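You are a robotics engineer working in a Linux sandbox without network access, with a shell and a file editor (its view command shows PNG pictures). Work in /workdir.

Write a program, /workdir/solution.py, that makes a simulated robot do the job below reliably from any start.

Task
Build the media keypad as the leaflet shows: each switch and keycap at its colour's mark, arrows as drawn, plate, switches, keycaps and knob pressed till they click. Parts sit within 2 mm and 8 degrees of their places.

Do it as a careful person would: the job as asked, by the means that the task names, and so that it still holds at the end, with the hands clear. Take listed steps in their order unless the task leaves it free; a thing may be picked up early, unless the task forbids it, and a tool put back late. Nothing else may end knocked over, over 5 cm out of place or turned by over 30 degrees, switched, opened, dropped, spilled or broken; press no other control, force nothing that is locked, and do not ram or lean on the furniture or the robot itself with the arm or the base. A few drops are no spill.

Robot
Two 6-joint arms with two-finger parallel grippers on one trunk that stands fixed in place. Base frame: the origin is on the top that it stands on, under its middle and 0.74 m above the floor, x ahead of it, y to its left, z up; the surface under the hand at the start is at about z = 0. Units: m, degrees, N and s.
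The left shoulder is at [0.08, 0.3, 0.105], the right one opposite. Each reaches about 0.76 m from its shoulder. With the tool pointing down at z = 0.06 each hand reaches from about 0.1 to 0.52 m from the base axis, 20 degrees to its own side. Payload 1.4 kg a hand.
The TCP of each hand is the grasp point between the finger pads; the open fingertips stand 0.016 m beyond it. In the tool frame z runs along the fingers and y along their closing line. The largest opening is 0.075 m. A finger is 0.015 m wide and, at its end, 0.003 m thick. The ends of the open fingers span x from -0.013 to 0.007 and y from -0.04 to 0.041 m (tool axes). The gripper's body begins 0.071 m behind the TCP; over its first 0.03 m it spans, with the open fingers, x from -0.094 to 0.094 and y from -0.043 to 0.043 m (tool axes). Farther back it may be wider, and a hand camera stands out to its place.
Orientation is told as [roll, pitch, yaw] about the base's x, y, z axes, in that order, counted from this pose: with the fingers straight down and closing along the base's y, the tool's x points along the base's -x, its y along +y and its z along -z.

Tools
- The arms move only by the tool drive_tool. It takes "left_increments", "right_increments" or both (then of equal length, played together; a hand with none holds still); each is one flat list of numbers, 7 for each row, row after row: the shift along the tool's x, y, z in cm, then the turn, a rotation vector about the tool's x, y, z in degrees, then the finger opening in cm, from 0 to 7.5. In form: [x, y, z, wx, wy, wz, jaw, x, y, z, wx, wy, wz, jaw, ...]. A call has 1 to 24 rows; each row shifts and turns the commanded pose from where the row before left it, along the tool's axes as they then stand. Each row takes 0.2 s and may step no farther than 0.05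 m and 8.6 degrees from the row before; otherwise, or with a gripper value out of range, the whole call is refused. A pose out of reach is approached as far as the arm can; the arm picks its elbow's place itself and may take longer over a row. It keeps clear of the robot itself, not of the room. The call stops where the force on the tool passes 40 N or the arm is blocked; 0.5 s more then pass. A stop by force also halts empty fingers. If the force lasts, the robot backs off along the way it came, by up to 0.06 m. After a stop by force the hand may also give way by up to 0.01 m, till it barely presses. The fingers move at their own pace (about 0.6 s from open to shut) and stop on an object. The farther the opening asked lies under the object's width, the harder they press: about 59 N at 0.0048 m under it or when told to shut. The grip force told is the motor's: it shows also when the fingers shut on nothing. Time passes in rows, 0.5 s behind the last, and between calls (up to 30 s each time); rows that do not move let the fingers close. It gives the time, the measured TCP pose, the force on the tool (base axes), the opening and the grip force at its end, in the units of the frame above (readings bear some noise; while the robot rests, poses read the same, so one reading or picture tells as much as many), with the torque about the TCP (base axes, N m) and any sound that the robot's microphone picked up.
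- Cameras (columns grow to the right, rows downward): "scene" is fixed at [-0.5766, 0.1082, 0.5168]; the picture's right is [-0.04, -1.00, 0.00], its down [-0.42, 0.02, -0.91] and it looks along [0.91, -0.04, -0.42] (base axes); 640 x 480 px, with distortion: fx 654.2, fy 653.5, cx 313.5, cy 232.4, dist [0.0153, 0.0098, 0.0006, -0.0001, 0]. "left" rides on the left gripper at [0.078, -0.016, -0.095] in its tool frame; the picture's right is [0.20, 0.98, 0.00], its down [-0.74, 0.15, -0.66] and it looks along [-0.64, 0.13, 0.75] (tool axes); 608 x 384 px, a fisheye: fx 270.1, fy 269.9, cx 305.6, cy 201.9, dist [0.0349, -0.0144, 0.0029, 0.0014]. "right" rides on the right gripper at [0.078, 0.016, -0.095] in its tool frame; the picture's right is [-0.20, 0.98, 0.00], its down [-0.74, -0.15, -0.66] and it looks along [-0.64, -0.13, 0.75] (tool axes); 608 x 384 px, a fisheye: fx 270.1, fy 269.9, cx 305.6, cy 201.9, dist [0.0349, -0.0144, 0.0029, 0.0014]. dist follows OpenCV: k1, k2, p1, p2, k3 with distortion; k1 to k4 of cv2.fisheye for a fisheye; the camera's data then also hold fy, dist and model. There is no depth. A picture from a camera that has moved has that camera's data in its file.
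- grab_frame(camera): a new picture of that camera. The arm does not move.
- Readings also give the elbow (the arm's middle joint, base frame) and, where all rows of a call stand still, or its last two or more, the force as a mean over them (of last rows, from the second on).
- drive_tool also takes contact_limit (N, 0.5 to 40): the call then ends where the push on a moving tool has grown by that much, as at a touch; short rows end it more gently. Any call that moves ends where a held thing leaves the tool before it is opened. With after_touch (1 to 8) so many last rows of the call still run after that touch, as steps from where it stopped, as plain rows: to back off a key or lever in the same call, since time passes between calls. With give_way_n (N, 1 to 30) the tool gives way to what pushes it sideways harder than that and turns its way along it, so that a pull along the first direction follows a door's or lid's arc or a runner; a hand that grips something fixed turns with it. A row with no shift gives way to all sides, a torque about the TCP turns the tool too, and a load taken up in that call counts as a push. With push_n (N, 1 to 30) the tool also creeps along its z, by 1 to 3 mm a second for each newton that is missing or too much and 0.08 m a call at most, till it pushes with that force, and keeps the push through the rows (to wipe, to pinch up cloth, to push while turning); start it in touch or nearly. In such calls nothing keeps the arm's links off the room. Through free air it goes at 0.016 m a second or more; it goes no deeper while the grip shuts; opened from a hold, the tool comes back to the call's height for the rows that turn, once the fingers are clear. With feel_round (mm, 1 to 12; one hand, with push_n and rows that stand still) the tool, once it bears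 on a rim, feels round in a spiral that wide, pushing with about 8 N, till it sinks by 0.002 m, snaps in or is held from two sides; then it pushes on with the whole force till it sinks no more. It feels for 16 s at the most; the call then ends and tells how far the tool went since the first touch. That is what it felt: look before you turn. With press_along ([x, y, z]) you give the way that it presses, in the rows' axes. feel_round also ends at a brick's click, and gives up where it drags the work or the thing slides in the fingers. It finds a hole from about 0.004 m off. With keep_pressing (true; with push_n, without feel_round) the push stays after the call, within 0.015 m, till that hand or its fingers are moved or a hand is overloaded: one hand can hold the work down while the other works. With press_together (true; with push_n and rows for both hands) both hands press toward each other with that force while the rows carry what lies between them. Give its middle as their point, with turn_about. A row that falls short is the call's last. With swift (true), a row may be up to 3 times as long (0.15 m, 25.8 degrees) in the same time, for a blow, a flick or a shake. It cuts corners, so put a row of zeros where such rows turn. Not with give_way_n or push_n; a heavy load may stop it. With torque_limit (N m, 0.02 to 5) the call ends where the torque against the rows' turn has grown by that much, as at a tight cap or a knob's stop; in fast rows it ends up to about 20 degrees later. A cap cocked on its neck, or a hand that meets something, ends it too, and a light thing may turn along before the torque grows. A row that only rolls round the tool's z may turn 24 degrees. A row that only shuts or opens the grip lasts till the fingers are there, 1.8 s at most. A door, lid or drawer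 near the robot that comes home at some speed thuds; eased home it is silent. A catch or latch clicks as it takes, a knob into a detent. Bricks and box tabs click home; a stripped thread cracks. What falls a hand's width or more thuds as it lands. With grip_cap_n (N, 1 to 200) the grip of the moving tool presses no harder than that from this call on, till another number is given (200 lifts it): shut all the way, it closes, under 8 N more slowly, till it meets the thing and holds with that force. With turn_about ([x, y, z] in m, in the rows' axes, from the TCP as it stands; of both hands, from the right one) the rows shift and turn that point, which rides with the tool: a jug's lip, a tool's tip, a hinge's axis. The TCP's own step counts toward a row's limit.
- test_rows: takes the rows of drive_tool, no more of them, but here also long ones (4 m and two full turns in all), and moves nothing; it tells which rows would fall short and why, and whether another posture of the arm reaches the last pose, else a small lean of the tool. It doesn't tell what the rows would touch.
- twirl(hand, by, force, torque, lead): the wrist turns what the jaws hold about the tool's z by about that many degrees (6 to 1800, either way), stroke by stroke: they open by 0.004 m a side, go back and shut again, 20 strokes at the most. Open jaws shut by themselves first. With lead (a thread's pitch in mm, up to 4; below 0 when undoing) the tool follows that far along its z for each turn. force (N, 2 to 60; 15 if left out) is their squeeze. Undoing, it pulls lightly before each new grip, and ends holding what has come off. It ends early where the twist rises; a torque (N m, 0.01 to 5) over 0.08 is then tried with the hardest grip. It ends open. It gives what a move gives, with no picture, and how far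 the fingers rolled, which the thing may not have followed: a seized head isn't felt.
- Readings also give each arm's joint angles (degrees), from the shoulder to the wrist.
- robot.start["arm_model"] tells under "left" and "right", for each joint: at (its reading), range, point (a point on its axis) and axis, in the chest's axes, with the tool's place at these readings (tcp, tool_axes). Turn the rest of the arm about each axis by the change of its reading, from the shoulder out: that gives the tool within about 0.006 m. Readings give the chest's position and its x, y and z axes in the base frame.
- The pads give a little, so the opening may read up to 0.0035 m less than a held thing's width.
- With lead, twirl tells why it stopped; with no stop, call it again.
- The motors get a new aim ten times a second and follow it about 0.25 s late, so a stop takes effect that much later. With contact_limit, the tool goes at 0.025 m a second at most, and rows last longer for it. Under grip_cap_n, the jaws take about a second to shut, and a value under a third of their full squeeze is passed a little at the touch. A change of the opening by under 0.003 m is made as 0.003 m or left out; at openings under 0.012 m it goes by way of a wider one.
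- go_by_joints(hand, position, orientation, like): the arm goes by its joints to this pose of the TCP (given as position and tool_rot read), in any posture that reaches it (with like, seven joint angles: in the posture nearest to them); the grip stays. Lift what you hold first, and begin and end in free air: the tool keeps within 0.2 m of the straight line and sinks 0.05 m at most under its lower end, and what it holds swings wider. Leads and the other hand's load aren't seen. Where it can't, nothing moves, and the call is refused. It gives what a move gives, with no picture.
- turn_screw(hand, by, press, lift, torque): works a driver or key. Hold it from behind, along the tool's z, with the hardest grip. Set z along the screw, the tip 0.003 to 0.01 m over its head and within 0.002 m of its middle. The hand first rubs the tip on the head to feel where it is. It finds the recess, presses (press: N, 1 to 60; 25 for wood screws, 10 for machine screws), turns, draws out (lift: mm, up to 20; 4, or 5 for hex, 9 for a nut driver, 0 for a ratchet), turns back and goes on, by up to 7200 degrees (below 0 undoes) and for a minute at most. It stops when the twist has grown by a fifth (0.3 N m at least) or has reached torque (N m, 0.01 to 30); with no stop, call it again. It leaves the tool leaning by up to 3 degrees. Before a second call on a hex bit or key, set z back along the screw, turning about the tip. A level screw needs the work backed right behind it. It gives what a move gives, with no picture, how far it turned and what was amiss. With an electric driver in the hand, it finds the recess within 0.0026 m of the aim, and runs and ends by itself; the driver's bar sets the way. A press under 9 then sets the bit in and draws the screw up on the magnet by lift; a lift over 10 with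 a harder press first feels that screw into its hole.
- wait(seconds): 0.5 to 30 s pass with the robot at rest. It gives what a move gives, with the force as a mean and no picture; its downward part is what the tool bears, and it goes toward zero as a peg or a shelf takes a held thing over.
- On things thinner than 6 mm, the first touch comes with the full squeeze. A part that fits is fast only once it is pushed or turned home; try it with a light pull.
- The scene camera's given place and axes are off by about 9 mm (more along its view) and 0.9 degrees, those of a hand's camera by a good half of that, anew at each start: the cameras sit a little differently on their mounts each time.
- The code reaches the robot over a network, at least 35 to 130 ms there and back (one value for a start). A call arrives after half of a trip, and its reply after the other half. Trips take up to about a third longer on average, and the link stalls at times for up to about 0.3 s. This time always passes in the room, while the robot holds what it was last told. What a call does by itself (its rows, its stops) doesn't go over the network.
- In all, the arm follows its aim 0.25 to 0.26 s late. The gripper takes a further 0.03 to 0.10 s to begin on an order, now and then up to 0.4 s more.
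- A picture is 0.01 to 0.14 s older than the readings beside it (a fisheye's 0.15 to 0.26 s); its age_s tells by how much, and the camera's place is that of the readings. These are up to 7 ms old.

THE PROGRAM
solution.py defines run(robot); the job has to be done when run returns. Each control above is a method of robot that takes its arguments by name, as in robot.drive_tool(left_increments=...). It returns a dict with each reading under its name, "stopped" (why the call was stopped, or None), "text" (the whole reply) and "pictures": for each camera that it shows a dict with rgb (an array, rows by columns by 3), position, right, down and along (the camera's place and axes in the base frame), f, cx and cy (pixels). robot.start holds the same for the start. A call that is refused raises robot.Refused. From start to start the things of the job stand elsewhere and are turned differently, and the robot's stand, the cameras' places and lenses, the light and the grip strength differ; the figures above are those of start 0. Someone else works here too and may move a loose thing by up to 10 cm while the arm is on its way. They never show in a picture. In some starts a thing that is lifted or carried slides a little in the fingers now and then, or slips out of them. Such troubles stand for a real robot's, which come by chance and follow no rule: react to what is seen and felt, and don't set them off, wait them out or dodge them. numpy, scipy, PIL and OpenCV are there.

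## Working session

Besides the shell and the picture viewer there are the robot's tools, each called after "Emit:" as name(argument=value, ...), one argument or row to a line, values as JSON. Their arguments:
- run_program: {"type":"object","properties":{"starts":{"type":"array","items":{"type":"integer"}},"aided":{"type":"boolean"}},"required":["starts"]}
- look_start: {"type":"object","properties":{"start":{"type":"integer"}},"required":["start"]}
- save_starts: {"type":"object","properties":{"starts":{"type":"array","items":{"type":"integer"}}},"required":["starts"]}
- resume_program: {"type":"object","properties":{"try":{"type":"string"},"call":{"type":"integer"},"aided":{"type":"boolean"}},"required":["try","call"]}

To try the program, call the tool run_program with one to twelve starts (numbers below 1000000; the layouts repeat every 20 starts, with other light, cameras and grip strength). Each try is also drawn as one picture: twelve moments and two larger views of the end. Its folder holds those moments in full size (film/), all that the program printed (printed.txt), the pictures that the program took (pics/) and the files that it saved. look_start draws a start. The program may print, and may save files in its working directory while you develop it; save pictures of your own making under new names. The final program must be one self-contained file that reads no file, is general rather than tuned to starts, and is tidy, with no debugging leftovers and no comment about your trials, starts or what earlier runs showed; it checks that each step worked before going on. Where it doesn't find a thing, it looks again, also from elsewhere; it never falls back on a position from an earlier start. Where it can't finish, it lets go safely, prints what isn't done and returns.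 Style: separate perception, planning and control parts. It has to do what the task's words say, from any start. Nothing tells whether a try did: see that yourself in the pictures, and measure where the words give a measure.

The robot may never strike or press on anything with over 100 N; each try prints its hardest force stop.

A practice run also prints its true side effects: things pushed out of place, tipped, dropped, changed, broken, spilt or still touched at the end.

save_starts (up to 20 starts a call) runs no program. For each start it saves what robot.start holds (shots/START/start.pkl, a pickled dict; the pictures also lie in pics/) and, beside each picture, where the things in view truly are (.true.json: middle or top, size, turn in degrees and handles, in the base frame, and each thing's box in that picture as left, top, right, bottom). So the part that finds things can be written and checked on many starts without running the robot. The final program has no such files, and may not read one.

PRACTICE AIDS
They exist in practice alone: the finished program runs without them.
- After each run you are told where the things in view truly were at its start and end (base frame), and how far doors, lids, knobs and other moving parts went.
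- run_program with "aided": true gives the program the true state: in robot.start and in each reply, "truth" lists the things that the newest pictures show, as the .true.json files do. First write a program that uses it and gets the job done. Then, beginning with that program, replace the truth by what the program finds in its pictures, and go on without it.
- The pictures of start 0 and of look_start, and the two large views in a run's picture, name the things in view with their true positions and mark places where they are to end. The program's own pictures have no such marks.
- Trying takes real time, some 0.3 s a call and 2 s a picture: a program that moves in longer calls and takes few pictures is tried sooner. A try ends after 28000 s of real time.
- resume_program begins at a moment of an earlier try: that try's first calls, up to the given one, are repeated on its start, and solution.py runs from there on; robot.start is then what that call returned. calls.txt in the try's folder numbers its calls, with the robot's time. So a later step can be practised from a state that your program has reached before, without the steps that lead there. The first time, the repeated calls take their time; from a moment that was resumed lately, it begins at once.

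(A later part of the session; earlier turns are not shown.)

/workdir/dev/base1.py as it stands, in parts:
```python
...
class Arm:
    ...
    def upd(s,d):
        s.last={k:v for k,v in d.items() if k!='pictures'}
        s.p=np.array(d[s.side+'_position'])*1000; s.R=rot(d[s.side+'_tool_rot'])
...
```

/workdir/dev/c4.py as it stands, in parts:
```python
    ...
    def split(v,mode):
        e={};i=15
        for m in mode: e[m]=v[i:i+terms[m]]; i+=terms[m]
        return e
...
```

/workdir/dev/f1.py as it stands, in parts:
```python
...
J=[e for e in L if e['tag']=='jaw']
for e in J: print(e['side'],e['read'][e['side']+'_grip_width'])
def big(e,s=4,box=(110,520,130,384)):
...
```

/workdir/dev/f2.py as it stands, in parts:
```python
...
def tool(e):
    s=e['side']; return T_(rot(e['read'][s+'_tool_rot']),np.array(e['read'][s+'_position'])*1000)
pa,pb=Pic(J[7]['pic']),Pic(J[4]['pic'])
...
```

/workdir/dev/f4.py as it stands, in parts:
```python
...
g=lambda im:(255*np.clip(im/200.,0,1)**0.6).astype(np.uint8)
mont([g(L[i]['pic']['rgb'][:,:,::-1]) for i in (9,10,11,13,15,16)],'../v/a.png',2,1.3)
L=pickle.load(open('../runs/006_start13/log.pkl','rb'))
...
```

View /workdir/v/a.png

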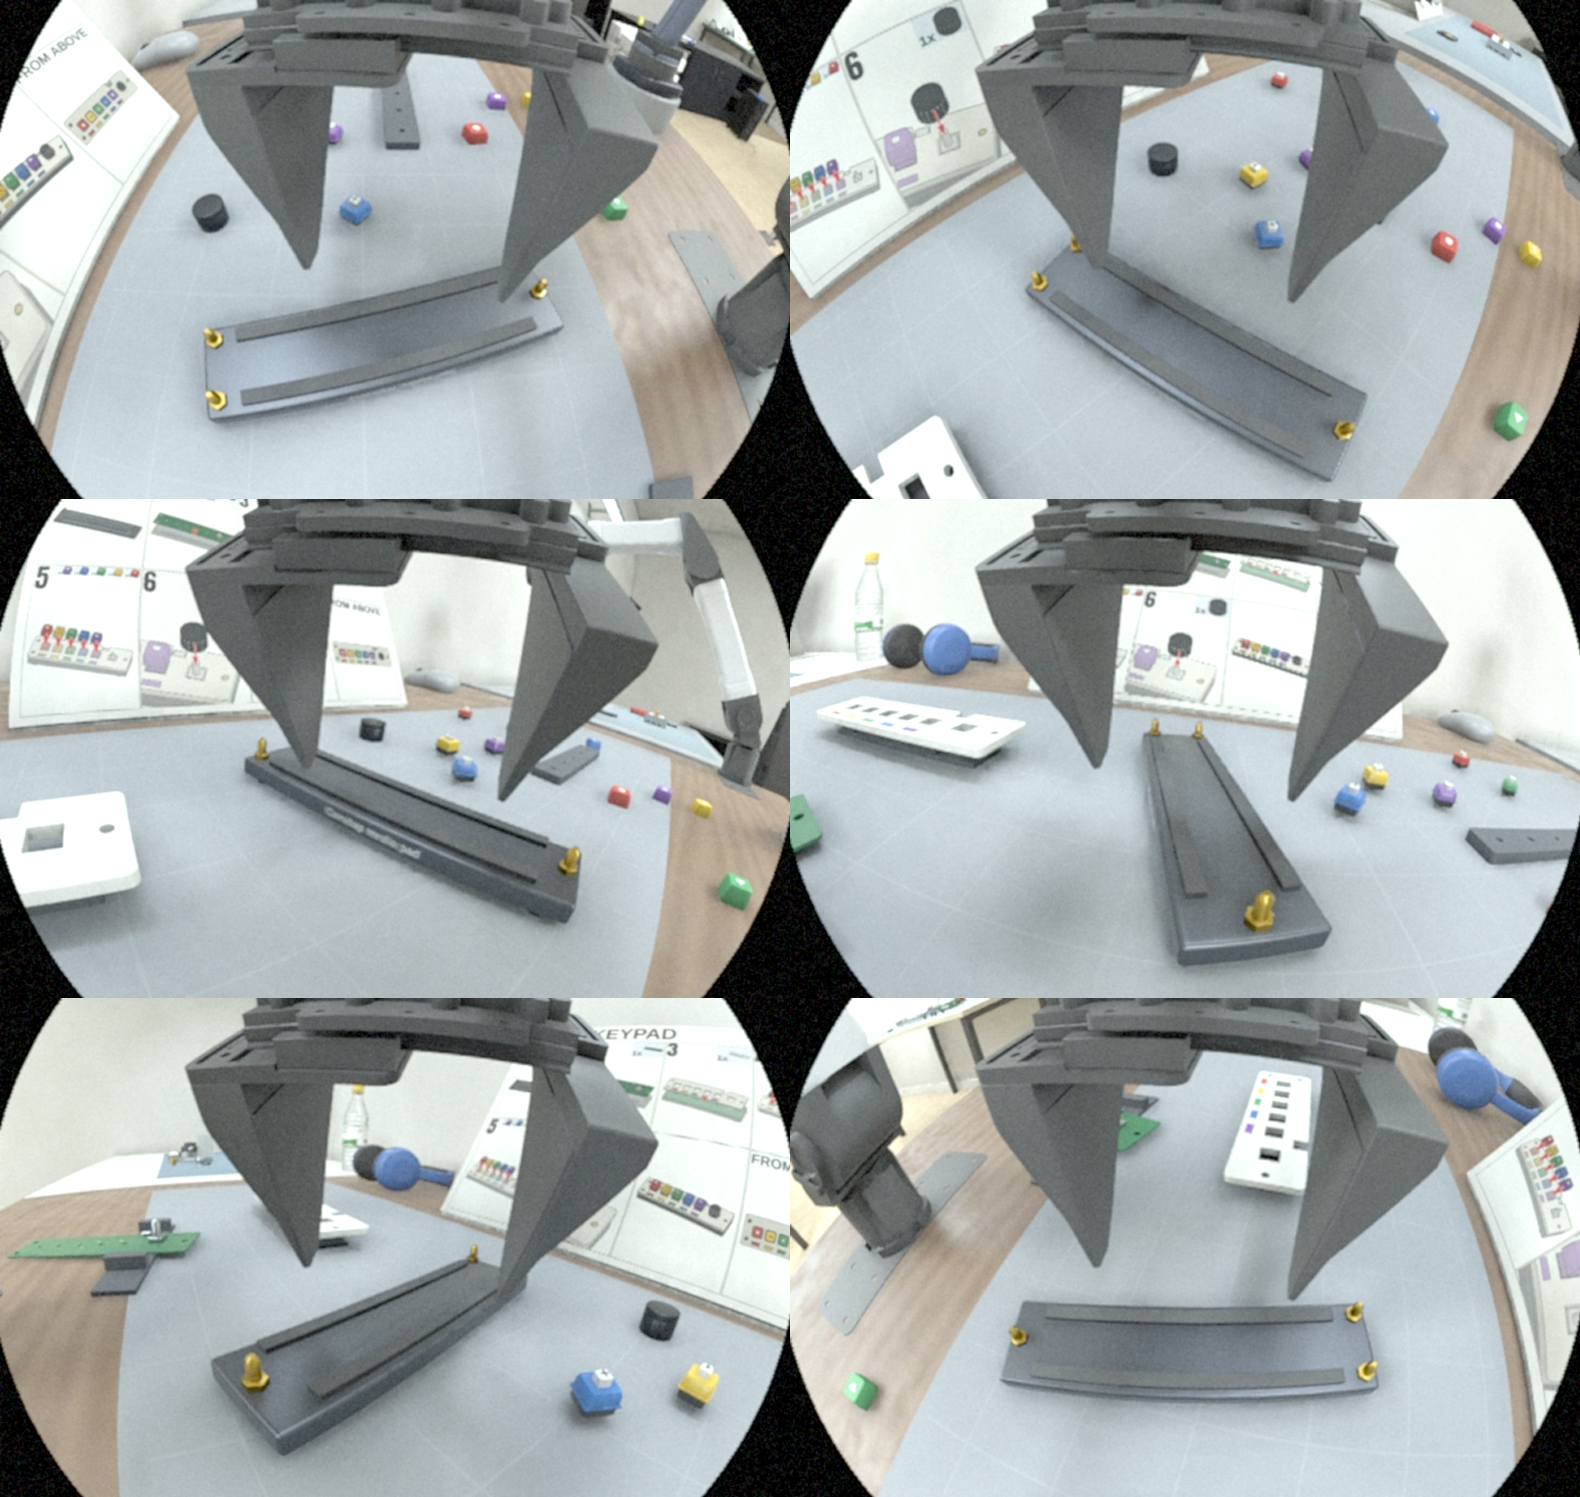

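View /workdir/v/b.png

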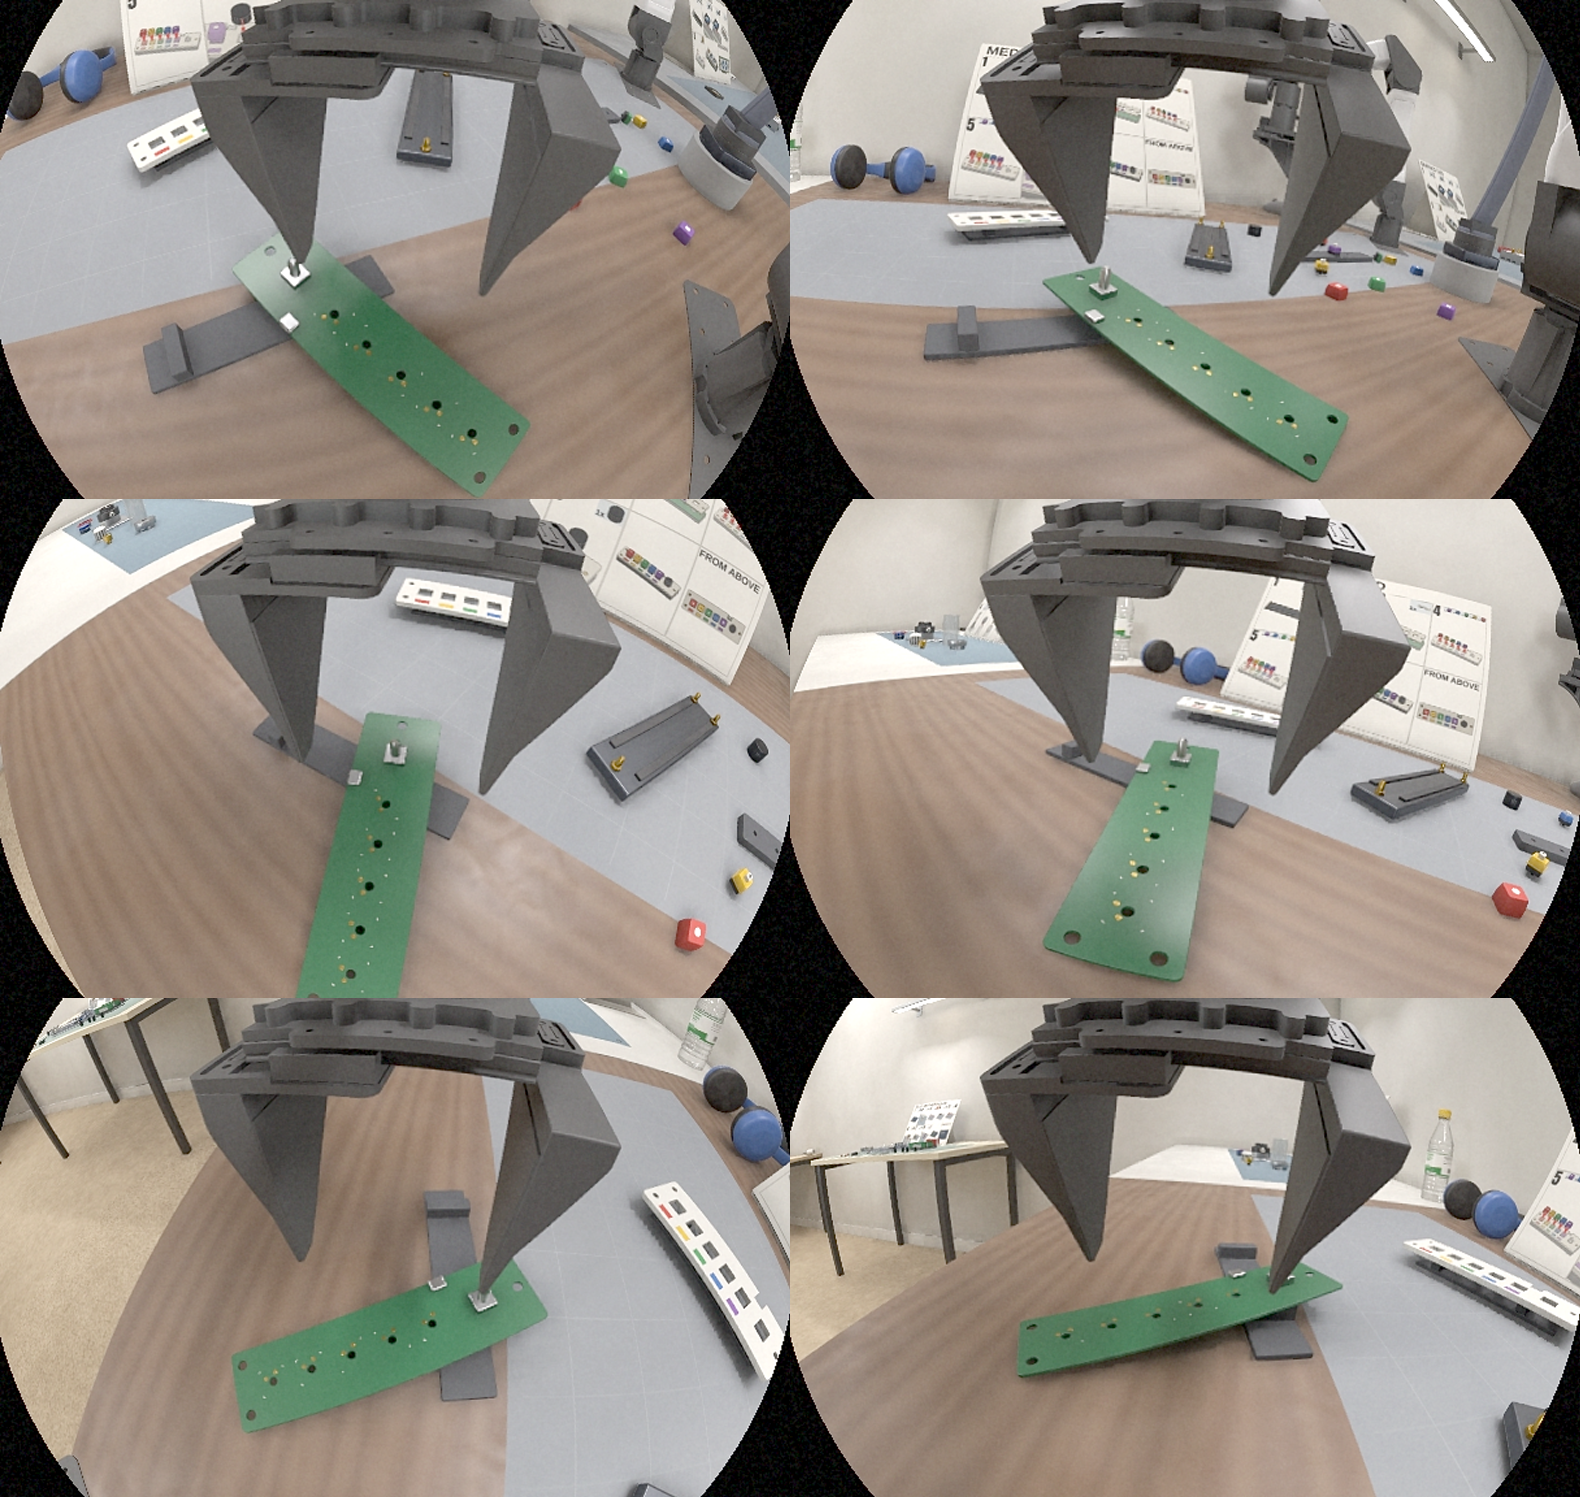

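```bash
mkdir -p /workdir/src; cd /workdir/src; cat > a_geometry.py <<'E'
"""Builds the media keypad: board, plate, five switches, five keycaps and the knob.

Lengths are in mm and angles in degrees unless said otherwise. A pose is a 4x4 matrix.
A twist is a shift and a rotation vector (rad) about a frame's own origin, in its parent's axes.
"""
import itertools

import cv2
import numpy as np
from scipy.spatial import ConvexHull
from scipy.spatial.transform import Rotation

# ======================================================================================
# Geometry
# ======================================================================================

DEG = np.pi / 180
X, Y, Z = np.eye(3)


def spin(vector):
    """Rotation matrix of a rotation vector (rad)."""
    return cv2.Rodrigues(np.array(vector, float))[0]


def spin_vector(rotation):
    return Rotation.from_matrix(rotation).as_rotvec()


def pose(position=(0, 0, 0), rotation=None):
    matrix = np.eye(4)
    matrix[:3, 3] = position
    if rotation is not None:
        matrix[:3, :3] = rotation
    return matrix


def turn(axis, degrees):
    return pose(rotation=spin(axis * degrees * DEG))


def shift(x=0.0, y=0.0, z=0.0):
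    return pose((x, y, z))


def inverse(frame):
    return pose(-frame[:3, :3].T @ frame[:3, 3], frame[:3, :3].T)


def apply(frame, points):
    return np.asarray(points, float) @ frame[:3, :3].T + frame[:3, 3]


def moved(frame, twist):
    return pose(frame[:3, 3] + twist[:3], spin(twist[3:]) @ frame[:3, :3])


def twist_between(start, end):
    return np.r_[end[:3, 3] - start[:3, 3], spin_vector(end[:3, :3] @ start[:3, :3].T)]


def gap(start, end):
    """Distance and angle between two poses."""
    twist = twist_between(start, end)
    return np.linalg.norm(twist[:3]), np.linalg.norm(twist[3:]) / DEG


def carried_twist(lever):
    """Matrix that takes a body's twist to the twist of a frame at that lever from its origin."""
    matrix = np.eye(6)
    matrix[:3, 3:] = np.cross(np.eye(3), lever).T
    return matrix


def twist_axes(rotation):
    return np.kron(np.eye(2), rotation)


def unit(vectors):
    return vectors / (np.linalg.norm(vectors, axis=-1, keepdims=True) + 1e-12)


def spread(shifts, turns):
    """Covariance of a twist from its standard deviations in mm and degrees."""
    return np.diag(np.r_[np.ones(3) * shifts, np.ones(3) * turns * DEG] ** 2)


class Solid:
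    """A convex body of one tone, with convex holes through it."""

    def __init__(self, tone, vertices, holes=(), step=1.5):
        self.tone = tone
        self.vertices = np.array(vertices, float)
        self.holes = [Solid(tone, hole, step=min(step, 2.5)) for hole in holes]
        self.centre = self.vertices.mean(0)
        self.radius = np.linalg.norm(self.vertices - self.centre, axis=1).max()
        hull = ConvexHull(self.vertices)
        self.planes = hull.equations[np.unique(hull.equations.round(4), axis=0, return_index=True)[1]]
        edges = [np.delete(hull.simplices[face], corner)
                 for face, neighbours in enumerate(hull.neighbors)
                 for corner, other in enumerate(neighbours)
                 if other > face and hull.equations[face, :3] @ hull.equations[other, :3] < 0.9999]
        self.samples = self._sample(np.array(edges), step)

    def _sample(self, edges, step):
        """Points along the edges, as the edge's two vertices, the share of the way and the count."""
        lengths = np.linalg.norm(self.vertices[edges[:, 1]] - self.vertices[edges[:, 0]], axis=1)
        counts = np.where(lengths < 0.3, 0, np.maximum(1, np.round(lengths / step))).astype(int)
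        shares = np.concatenate([(np.arange(n) + 0.5) / n for n in counts if n])
        return (*np.repeat(edges, counts, axis=0).T, shares, np.repeat(counts, counts))

    def edge_points(self):
        """Points on all edges, and the piece of edge that each stands for."""
        first, second, shares, counts = self.samples
        along = self.vertices[second] - self.vertices[first]
        own = (self.vertices[first] + shares[:, None] * along, along / counts[:, None])
        return [np.vstack(part) for part in zip(own, *(hole.edge_points() for hole in self.holes))]

    def _span(self, eye, rays):
        slope = rays @ self.planes[:, :3].T
        slope[slope == 0] = 1e-12
        reach = -(self.planes[:, :3] @ eye + self.planes[:, 3]) / slope
        return np.where(slope < 0, reach, 0).max(1), np.where(slope > 0, reach, np.inf).min(1)

    def depth(self, eye, rays):
        """How far each ray goes till it meets the solid; infinite where it misses."""
        depth = np.full(len(rays), np.inf)
        offset = self.centre - eye
        near = np.flatnonzero(offset @ offset - (rays @ offset) ** 2 < self.radius ** 2)
        if len(near):
            enter, leave = self._span(eye, rays[near])
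            for hole in self.holes:
                start, end = hole._span(eye, rays[near])
                enter = np.where((start <= enter + 1e-4) & (enter < end), end + 1e-4, enter)
            depth[near] = np.where(enter < leave, enter, np.inf)
        return depth


def ring(radius, z, x=0.0, y=0.0, sides=16):
    angles = np.arange(sides) * 2 * np.pi / sides
    radius = radius / np.cos(np.pi / sides) ** (2 / 3)
    return np.c_[x + radius * np.cos(angles), y + radius * np.sin(angles), np.full(sides, z)]


def rectangle(half_x, half_y, z, x=0.0, y=0.0, corner=0.0):
    """Outline of a level rectangle with rounded corners."""
    angles = np.array([0, 45, 90]) * DEG if corner else np.zeros(1)
    quarter = np.c_[half_x + corner * (np.cos(angles) - 1), half_y + corner * (np.sin(angles) - 1)]
    outline = np.vstack([quarter * signs for signs in itertools.product((1, -1), repeat=2)])
    return np.c_[outline + (x, y), np.full(len(outline), z)]


def prism(outline, height):
    return np.vstack([outline, outline + height * Z])


E
cat > c_view.py <<'E'
# ======================================================================================
# Perception: pictures and the fitting of shapes to them
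# ======================================================================================

HUES = {"red": (1.0, 0.16, 0.14), "yellow": (1.0, 0.72, 0.05), "green": (0.2, 1.0, 0.35),
        "blue": (0.15, 0.42, 1.0), "purple": (0.6, 0.22, 1.0), "board": (0.2, 1.0, 0.45),
        "brass": (1.0, 0.7, 0.1)}
CHROMA = {tone: unit(np.array(rgb) - np.mean(rgb)) for tone, rgb in HUES.items()}
TONES = [*HUES, "white", "black", "steel", "finger", None]
NOTHING = TONES.index(None)


def contrast(inner, outer):
    """Weights on red, green and blue that give more on the inner tone than on the outer one."""
    grey = np.full(3, 0.58)
    if inner in CHROMA or outer in CHROMA:
        weights = CHROMA.get(inner, 0) - CHROMA.get(outer, 0)
        return unit(weights + 0.7 * grey * ((inner == "white") - (outer == "white")))
    rank = {"black": 0, "finger": 1, None: 2, "steel": 2, "white": 3}
    return grey * np.sign(rank[inner] - rank[outer])


CONTRAST = np.array([[contrast(inner, outer) for outer in TONES] for inner in TONES])


class View:
    """A picture of a hand's fisheye camera."""

    def __init__(self, picture):
        self.rgb = picture["rgb"].astype(np.float32)
        self.focal = np.array([picture["f"], picture["fy"]])
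        self.centre = np.array([picture["cx"], picture["cy"]])
        self.lens = np.r_[np.array(picture["dist"])[::-1], 1.0]
        self.size = np.array(self.rgb.shape[1::-1])

    def project(self, points):
        radius = np.hypot(points[..., 0], points[..., 1]) + 1e-12
        angle = np.arctan2(radius, points[..., 2])
        scale = angle * np.polyval(self.lens, angle ** 2) / radius
        return points[..., :2] * scale[..., None] * self.focal + self.centre

    def rays(self, pixels):
        flat = (np.asarray(pixels, float) - self.centre) / self.focal
        bent = np.linalg.norm(flat, axis=-1, keepdims=True) + 1e-12
        angle = bent
        for _ in range(6):
            angle = bent / np.polyval(self.lens, angle ** 2)
        return np.concatenate([flat * np.sin(angle) / bent, np.cos(angle)], -1)

    def shows(self, pixels, margin=4):
        within = np.linalg.norm((pixels - self.centre) / self.focal, axis=-1) < 1.08
        return within & ((pixels > margin) & (pixels < self.size - 1 - margin)).all(-1)

    def sample(self, pixels, image=None):
        pixels = pixels.astype(np.float32)
        image = self.rgb if image is None else image
        return cv2.remap(image, pixels[..., 0], pixels[..., 1], cv2.INTER_CUBIC)


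def cast(scene, rays):
    """Follows rays from the camera into a scene of (solids, pose). Gives depth, tone and entry."""
    depth = np.full(len(rays), np.inf)
    tone = np.full(len(rays), NOTHING)
    entry = np.full(len(rays), -1)
    for index, (solids, frame) in enumerate(scene):
        eye, local = inverse(frame)[:3, 3], rays @ frame[:3, :3]
        for solid in solids:
            found = solid.depth(eye, local)
            nearer = found < depth
            depth[nearer], tone[nearer], entry[nearer] = found[nearer], TONES.index(solid.tone), index
    return depth, tone, entry


class Outline:
    """The points of a shape at which a picture should show a clean step from one tone to another."""

    CLEAR = 1.8

    def __init__(self, view, solids, frame, others=()):
        self.view = view
        parts = [solid.edge_points() for solid in solids]
        points, pieces = (np.vstack(part) for part in zip(*parts))
        own = np.concatenate([np.full(len(p), TONES.index(s.tone)) for s, (p, _) in zip(solids, parts)])
        seen = apply(frame, points)
        across = unit(np.cross(seen, pieces @ frame[:3, :3].T))
        scene = [(solids, frame), *others]
        index = np.flatnonzero(view.shows(view.project(seen)))

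        def tones(reach):
            return [cast(scene, unit(unit(seen[index]) + side * reach * across[index]))[1] for side in (-1, 1)]

        low, high = tones(2e-5)
        step = (low != high) & ((low == own[index]) | (high == own[index]))
        index, low, high = index[step], low[step], high[step]
        wide_low, wide_high = tones(self.CLEAR / view.focal[0])
        clean = (wide_low == low) & (wide_high == high) & CONTRAST[low, high].any(1)
        self.index, self.low, self.high = index[clean], low[clean], high[clean]
        self.points, self.pieces = points[self.index], pieces[self.index]
        self.weights = CONTRAST[self.high, self.low]

    def __len__(self):
        return len(self.points)

    def place(self, frame):
        """Pixels, their normals toward the second tone, lengths, and movement per twist of the shape."""
        seen = apply(frame, self.points)
        pieces = self.pieces @ frame[:3, :3].T
        pixels = self.view.project(seen)
        slopes = np.stack([self.view.project(seen + 0.01 * axis) - pixels for axis in (X, Y, Z)], -1) / 0.01
        along = np.einsum("nij,nj->ni", slopes, pieces)
        normals = unit(along)[:, ::-1] * (-1, 1)
        pull = np.einsum("ni,nij->nj", normals, slopes)
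        jacobian = np.c_[pull, np.cross(seen - frame[:3, 3], pull)]
        return pixels, normals, np.linalg.norm(along, axis=1), jacobian

    def search(self, pixels, normals, reach):
        """Looks along each normal for the step. Gives its offset in pixels and its strength."""
        offsets = np.arange(-reach - 1.25, reach + 1.26, 0.25)
        line = pixels[:, None] + offsets[:, None] * normals[:, None]
        aside = 0.7 * normals[:, None, ::-1] * (-1, 1)
        colours = sum(self.view.sample(line + k * aside) for k in (-1, 0, 1)) / 3
        profile = np.einsum("nsc,nc->ns", colours, self.weights)
        steps, offsets = profile[:, 6:] - profile[:, :-6], offsets[3:-3]
        before, here, after = steps[:, :-4], steps[:, 2:-2], steps[:, 4:]
        peaks = np.where((here >= before) & (here >= after), here, 0)
        best = np.argmax(np.sqrt(peaks.clip(0)) * np.exp(-0.5 * (offsets[2:-2] / (0.8 * reach)) ** 2), 1)
        before, here, after, strength = (a[np.arange(len(best)), best] for a in (before, here, after, peaks))
        fine = 0.25 * (after - before) / np.maximum(2 * here - before - after, 1e-6)
        return offsets[2:-2][best] + fine.clip(-0.5, 0.5), strength.clip(0)


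class Fit:
    """A shape's pose in a camera's frame, fitted to the picture from a guess with a covariance."""

    def __init__(self, view, solids, guess, covariance, others=(), start=None, reaches=(4, 3, 2, 1.5, 1.5)):
        self.pose = guess if start is None else start
        self.information, self.gradient = np.zeros((6, 6)), np.zeros(6)
        self.support = self.length = 0.0
        prior = np.linalg.inv(covariance + spread(1e-3, 1e-3))
        for stage, reach in enumerate(reaches):
            if stage in (0, 2):
                self.outline = Outline(view, solids, self.pose, others)
            if len(self.outline) < 6:
                self.support = self.length = 0.0
                return
            self._step(reach, prior, twist_between(guess, self.pose))

    def _step(self, reach, prior, drift):
        pixels, normals, lengths, jacobian = self.outline.place(self.pose)
        offsets, strength = self.outline.search(pixels, normals, reach)
        lengths = lengths.clip(0, 5)
        trust = lengths / 3 / (0.15 ** 2 + (3.0 / (strength + 1e-3)) ** 2) * (strength > 5)
        twist = np.zeros(6)
        for scale in np.geomspace(reach, reach / 4, 5):
            weights = trust / (1 + ((offsets - jacobian @ twist) / scale) ** 2) ** 2 * min(1, 2.25 / reach ** 2)
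            self.information = jacobian.T @ (weights[:, None] * jacobian)
            twist = np.linalg.solve(self.information + prior, jacobian.T @ (weights * offsets) - prior @ drift)
        self.misses = offsets - jacobian @ twist
        self.gradient = jacobian.T @ (weights * self.misses)
        self.agrees = (np.abs(self.misses) < 0.7) & (strength > 6)
        self.length = lengths.sum()
        self.support = lengths[self.agrees].sum() / self.length
        self.pose = moved(self.pose, twist)


E
cd ../dev; cat > load.py <<'E'
import glob,sys
def source(upto='z'):
    return ''.join(open(f).read() for f in sorted(glob.glob('/workdir/src/*.py')) if f.split('/')[-1][0]<=upto)
E
cat > dbg.py <<'E'
import pickle
np.set_printoptions(suppress=True,linewidth=200,precision=2)
def show(view,fits,s=3,box=None,gamma=0.7,flip=True):
    im=(255*np.clip(view.rgb[:,:,::-1]/220.,0,1)**gamma).astype(np.uint8)
    if box is None: box=(0,0,608,384)
    im=np.pad(im,((200,200),(200,200),(0,0)))[box[1]+200:box[3]+200,box[0]+200:box[2]+200]
    im=cv2.resize(im,None,fx=s,fy=s,interpolation=cv2.INTER_CUBIC)
    for f in fits:
        if len(f.outline)<6: continue
        px=f.outline.place(f.pose)[0]
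        ag=getattr(f,'agrees',np.ones(len(px),bool))
        for p,a in zip(((px-box[:2]+.5)*s-.5),ag):
            cv2.circle(im,tuple(np.round(p*16).astype(int)),16,(0,255,0) if a else (0,0,255),-1,cv2.LINE_AA,4)
    return im[::-1,::-1].copy() if flip else im
def tile(ims,out,cols):
    h=max(i.shape[0] for i in ims); w=max(i.shape[1] for i in ims)
    ims=[np.pad(i,((0,h-i.shape[0]),(0,w-i.shape[1]),(0,0))) for i in ims]
    while len(ims)%cols: ims.append(np.zeros_like(ims[0]))
    cv2.imwrite(out,np.vstack([np.hstack(ims[i:i+cols]) for i in range(0,len(ims),cols)]))
def rep_cam(p):
    U,_,V=np.linalg.svd(np.array([p['right'],p['down'],p['along']]).T); return pose(np.array(p['position'])*1000,U@V)
def rep_tool(r,s):
    return pose(np.array(r[s+'_position'])*1000,Rotation.from_euler('xyz',r[s+'_tool_rot'],degrees=True).as_matrix()@np.diag([-1.,1,-1]))
E
cat > f5.py <<'E'
from load import *; exec(source('c')); exec(open('dbg.py').read())
from scipy.optimize import least_squares
D=[]  # group, picture, width, nominal mount
for st in (5,14,10):
    for e in pickle.load(open(f'../runs/004_start{st}/log.pkl','rb')):
        if e['tag']=='jaw' and e['read'][e['side']+'_grip_width']>0.015:
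            D.append((f"j{st}{e['side']}",View(e['pic']),e['read'][e['side']+'_grip_width']*1000,inv if 0 else inverse(rep_tool(e['read'],e['side']))@rep_cam(e['pic'])))
for st in range(20):
    s=pickle.load(open(f'../shots/{st}/start.pkl','rb'))
    for side in('left','right'):
        D.append((f's{st}{side}',View(s['pictures'][side]),s[side+'_grip_width']*1000,inverse(rep_tool(s,side))@rep_cam(s['pictures'][side])))
pickle.dump([(g,dict(rgb=v.rgb.astype(np.uint8),f=v.focal[0],fy=v.focal[1],cx=v.centre[0],cy=v.centre[1],dist=v.lens[:4][::-1]),w,M) for g,v,w,M in D],open('fing.pkl','wb'))
Ms=np.array([twist_between(D[0][3],d[3]) for d in D if 'left' in d[0] and d[0][0]=='s']); print(Ms.mean(0),Ms.std(0),Ms.std(0)[3:]/DEG)
print(D[0][3])
E
python f5.py
```

```text
[ 0.7  -0.69  0.04  0.    0.   -0.  ] [0.88 0.68 0.54 0.   0.   0.  ] [0.07 0.05 0.06]
[[  0.2   -0.74  -0.64  77.28]
 [  0.98   0.15   0.13 -15.5 ]
 [ -0.    -0.66   0.75 -94.78]
 [  0.     0.     0.     1.  ]]
```

```bash
cd /workdir/dev; cat > f6.py <<'E'
from load import *; exec(source('c')); exec(open('dbg.py').read())
D=[(g,View(p),w,M) for g,p,w,M in pickle.load(open('fing.pkl','rb'))]
NOM={s:None for s in('left','right')}
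for s in NOM:
    A=[d[3] for d in D if s in d[0]]; NOM[s]=moved(A[0],np.mean([twist_between(A[0],a) for a in A],0)); print(NOM[s][:3,3],spin_vector(NOM[s][:3,:3])/DEG)
g0=dict(xf=7.,zt=14.,t=2.2,xb=-4.,zc=13.,xk=8.5,yk=6.3,zk=-16.,xs=7.,ys=27.,zs=-52.,xq=-46.,xp=8.,y0=0.,y1=0.)
def fingers(g,w):
    out=[]
    for s in(1,-1):
        xkb=g['xb']+(g['xq']-g['xb'])*(g['zk']-g['zc'])/(g['zs']-g['zc']); f=(g['zk']-g['zt'])/(g['zs']-g['zt'])
        yi=g['y0']+f*(g['y1']-g['y0'])
        kink=[(g['xk'],g['yk'],g['zk']),(g['xf']+f*(g['xp']-g['xf']),yi,g['zk']),(xkb,yi,g['zk']),(xkb,3,g['zk'])]
        tip=[(g['xf'],g['y0'],g['zt']),(g['xf'],g['t'],g['zt']),(g['xb'],g['y0'],g['zc']),(g['xb'],g['t'],g['zc'])]
        top=[(g['xs'],g['ys'],g['zs']),(g['xp'],g['y1'],g['zs']),(g['xq'],g['y1'],g['zs']),(g['xq'],8,g['zs'])]
        out+=[np.array(tip+kink)*[1,s,1]+[0,s*w/2,0],np.array(kink+top)*[1,s,1]+[0,s*w/2,0]]
    return out
def revert(solids,V):
    for s,v in zip(solids,V): s.vertices=v
    return np.vstack([s.edge_points()[0] for s in solids])
g=dict(g0); names=list(g); groups=sorted({d[0] for d in D}); side=lambda n:'left' if 'left' in n else 'right'
POSE={n:inverse(NOM[side(n)]) for n in groups}
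def coarse(view,solids,T):
    o=Outline(view,solids,T); best=(-1,T)
    grey=cv2.GaussianBlur(np.log(view.rgb.mean(2)+10),(0,0),1.2)
    G=np.stack([cv2.Sobel(grey,-1,1,0),cv2.Sobel(grey,-1,0,1)],-1); G/=np.linalg.norm(G,axis=-1,keepdims=True)+0.3
    px,n,l,J=o.place(T); sg=np.sign(o.weights.sum(1))
    H=np.array(list(itertools.product(np.arange(-9,9.1,.75),np.arange(-9,9.1,.75),np.arange(-15,15.1,1.5))))
    q=px+(H@J[:,:3].T)[...,None]*n
    sc=((view.sample(q,G)*n).sum(-1)*sg*l).sum(1)
    return moved(T,np.r_[H[sc.argmax()],0,0,0])
for it in range(7):
    rows=[];fits=[]
    for n,v,w,M in D:
        S=[Solid('finger',x,step=3) for x in fingers(g,w)]
        if it==0 and (n[0]=='s' or w>55 and w<65): POSE[n]=coarse(v,S,POSE[n])
        f=Fit(v,S,POSE[n],spread(2,.4) if it<2 else spread(.05,.02),reaches=(4,3,2) if it<3 else (1.5,))
        T=f.pose; o=f.outline; px,nr,l,J=o.place(T); off,st=o.search(px,nr,3 if it<3 else 1.5)
        P0=revert(S,fingers(g,w))[o.index]; keep=(st>6)&(P0[:,2]>g['zs']+8)
        Jg=np.array([((revert(S,fingers({**g,k:g[k]+.01},w))[o.index]-P0)@T[:3,:3].T*J[:,:3]).sum(1)/.01 for k in names]).T
        off=off+J@twist_between(POSE[n],T)
        rows.append((n,J[keep],Jg[keep],off[keep])); fits.append(f)
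    N=len(names)+6*len(groups); x=np.zeros(N)
    for k in range(6):
        A=np.zeros((N,N)); b=np.zeros(N); res=[]
        for n,J,Jg,off in rows:
            i=len(names)+6*groups.index(n); ix=np.r_[np.arange(len(names)),i+np.arange(6)]; H=np.c_[Jg,J]
            r=off-H@x[ix]; res.append(r); W=1/.2**2/(1+(r/(3,2,1,.5,.4,.3)[k])**2)**2
            A[np.ix_(ix,ix)]+=H.T@(W[:,None]*H); b[ix]+=H.T@(W*off)
        for n in groups:
            i=len(names)+6*groups.index(n); Pi=np.linalg.inv(spread([3,3,5],.4)); sl=slice(i,i+6)
            A[sl,sl]+=Pi; b[sl]-=Pi@twist_between(inverse(NOM[side(n)]),POSE[n])
        A[:len(names),:len(names)]+=np.eye(len(names))/2**2
        x=np.linalg.solve(A,b)
    for i,k in enumerate(names): g[k]+=x[i]
    for n in groups: i=len(names)+6*groups.index(n); POSE[n]=moved(POSE[n],x[i:i+6])
    r=np.concatenate(res); print(it,np.median(abs(r)).round(3),(abs(r)<.5).mean().round(2),{k:round(float(v),2) for k,v in g.items()})
E=np.array([twist_between(inverse(NOM[side(n)]),POSE[n]) for n in groups]); E[:,3:]/=DEG; print(E.mean(0),E.std(0)); print(np.sqrt(np.diag(np.linalg.inv(A)))[:len(names)])
print([ (d[0],round(f.support,2)) for d,f in zip(D,fits) if f.support<.75])
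tile([show(D[i][1],[fits[i]],2.5,(100,130,520,350)) for i in (0,4,30,41)],'../v/a.png',2)
pickle.dump((g,POSE),open('fing_fit.pkl','wb'))
E
time python f6.py
```

```text
[ 78.05 -16.24 -94.77] [-34.36 -27.98  74.72]
[ 77.83  16.1  -94.91] [-29.49 -36.25  96.86]
0 0.177 0.8 {'xf': 9.27, 'zt': 12.4, 't': 2.79, 'xb': -3.41, 'zc': 12.64, 'xk': 9.75, 'yk': 7.4, 'zk': -15.19, 'xs': 9.18, 'ys': 22.47, 'zs': -50.24, 'xq': -52.7, 'xp': 13.85, 'y0': 0.1, 'y1': 1.67}
1 0.119 0.9 {'xf': 9.49, 'zt': 12.14, 't': 2.76, 'xb': -3.74, 'zc': 11.67, 'xk': 9.58, 'yk': 7.51, 'zk': -14.85, 'xs': 9.68, 'ys': 21.41, 'zs': -48.37, 'xq': -55.36, 'xp': 16.63, 'y0': -0.13, 'y1': 2.5}
2 0.122 0.91 {'xf': 8.18, 'zt': 13.56, 't': 2.74, 'xb': -5.35, 'zc': 12.61, 'xk': 8.2, 'yk': 7.52, 'zk': -13.38, 'xs': 8.33, 'ys': 21.4, 'zs': -46.96, 'xq': -57.17, 'xp': 15.21, 'y0': -0.19, 'y1': 2.57}
3 0.115 0.92 {'xf': 7.62, 'zt': 14.12, 't': 2.75, 'xb': -6.12, 'zc': 12.89, 'xk': 7.67, 'yk': 7.52, 'zk': -12.86, 'xs': 7.76, 'ys': 21.45, 'zs': -46.5, 'xq': -57.82, 'xp': 13.93, 'y0': -0.2, 'y1': 2.59}
4 0.114 0.92 {'xf': 7.37, 'zt': 14.34, 't': 2.75, 'xb': -6.46, 'zc': 12.98, 'xk': 7.42, 'yk': 7.52, 'zk': -12.65, 'xs': 7.52, 'ys': 21.46, 'zs': -46.31, 'xq': -58.09, 'xp': 13.21, 'y0': -0.2, 'y1': 2.59}
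5 0.116 0.92 {'xf': 7.25, 'zt': 14.42, 't': 2.75, 'xb': -6.58, 'zc': 13.04, 'xk': 7.31, 'yk': 7.52, 'zk': -12.58, 'xs': 7.41, 'ys': 21.45, 'zs': -46.22, 'xq': -58.21, 'xp': 12.92, 'y0': -0.21, 'y1': 2.59}
6 0.115 0.91 {'xf': 7.22, 'zt': 14.44, 't': 2.75, 'xb': -6.62, 'zc': 13.05, 'xk': 7.27, 'yk': 7.52, 'zk': -12.54, 'xs': 7.37, 'ys': 21.45, 'zs': -46.18, 'xq': -58.26, 'xp': 12.55, 'y0': -0.21, 'y1': 2.6}
[-0.53  0.06  0.19 -0.   -0.18  0.1 ] [3.54 3.19 6.14 0.28 0.29 0.34]
[0.47 0.53 0.02 0.48 0.53 0.47 0.02 0.53 0.48 0.61 1.48 1.33 0.89 0.02 0.07]
[('j5left', np.float64(0.67)), ('j5left', np.float64(0.68)), ('j5left', np.float64(0.67)), ('j5left', np.float64(0.67)), ('j5left', np.float64(0.66)), ('j5left', np.float64(0.66)), ('j5right', np.float64(0.68)), ('j5right', np.float64(0.73)), ('j5right', np.float64(0.7)), ('j5right', np.float64(0.64)), ('j5right', np.float64(0.62)), ('j5right', np.float64(0.67)), ('j14left', np.float64(0.69)), ('j14left', np.float64(0.69)), ('j14left', np.float64(0.71)), ('j14left', np.float64(0.69)), ('j14left', np.float64(0.63)), ('j14left', np.float64(0.67)), ('j10left', np.float64(0.7)), ('j10left', np.float64(0.7)), ('j10left', np.float64(0.69)), ('j10left', np.float64(0.69)), ('j10left', np.float64(0.6)), ('j10left', np.float64(0.68)), ('s0left', np.float64(0.65)), ('s0right', np.float64(0.67)), ('s1left', np.float64(0.67)), ('s1right', np.float64(0.66)), ('s2left', np.float64(0.66)), ('s2right', np.float64(0.67)), ('s3left', np.float64(0.64)), ('s3right', np.float64(0.68)), ('s4left', np.float64(0.72)), ('s4right', np.float64(0.64)), ('s5left', np.float64(0.62)), ('s5right', np.float64(0.71)), ('s6left', np.float64(0.66)), ('s6right', np.float64(0.64)), ('s7left', np.float64(0.67)), ('s7right', np.float64(0.64)), ('s8left', np.float64(0.68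)), ('s8right', np.float64(0.69)), ('s9left', np.float64(0.62)), ('s9right', np.float64(0.72)), ('s10left', np.float64(0.66)), ('s10right', np.float64(0.64)), ('s11left', np.float64(0.63)), ('s11right', np.float64(0.62)), ('s12left', np.float64(0.7)), ('s12right', np.float64(0.68)), ('s13left', np.float64(0.68)), ('s13right', np.float64(0.68)), ('s14left', np.float64(0.66)), ('s14right', np.float64(0.69)), ('s15left', np.float64(0.69)), ('s15right', np.float64(0.68)), ('s16left', np.float64(0.63)), ('s16right', np.float64(0.64)), ('s17left', np.float64(0.65)), ('s17right', np.float64(0.66)), ('s18left', np.float64(0.71)), ('s18right', np.float64(0.7)), ('s19left', np.float64(0.65)), ('s19right', np.float64(0.7))]
real	0m10.327s
user	0m14.515s
sys	0m0.652s
```

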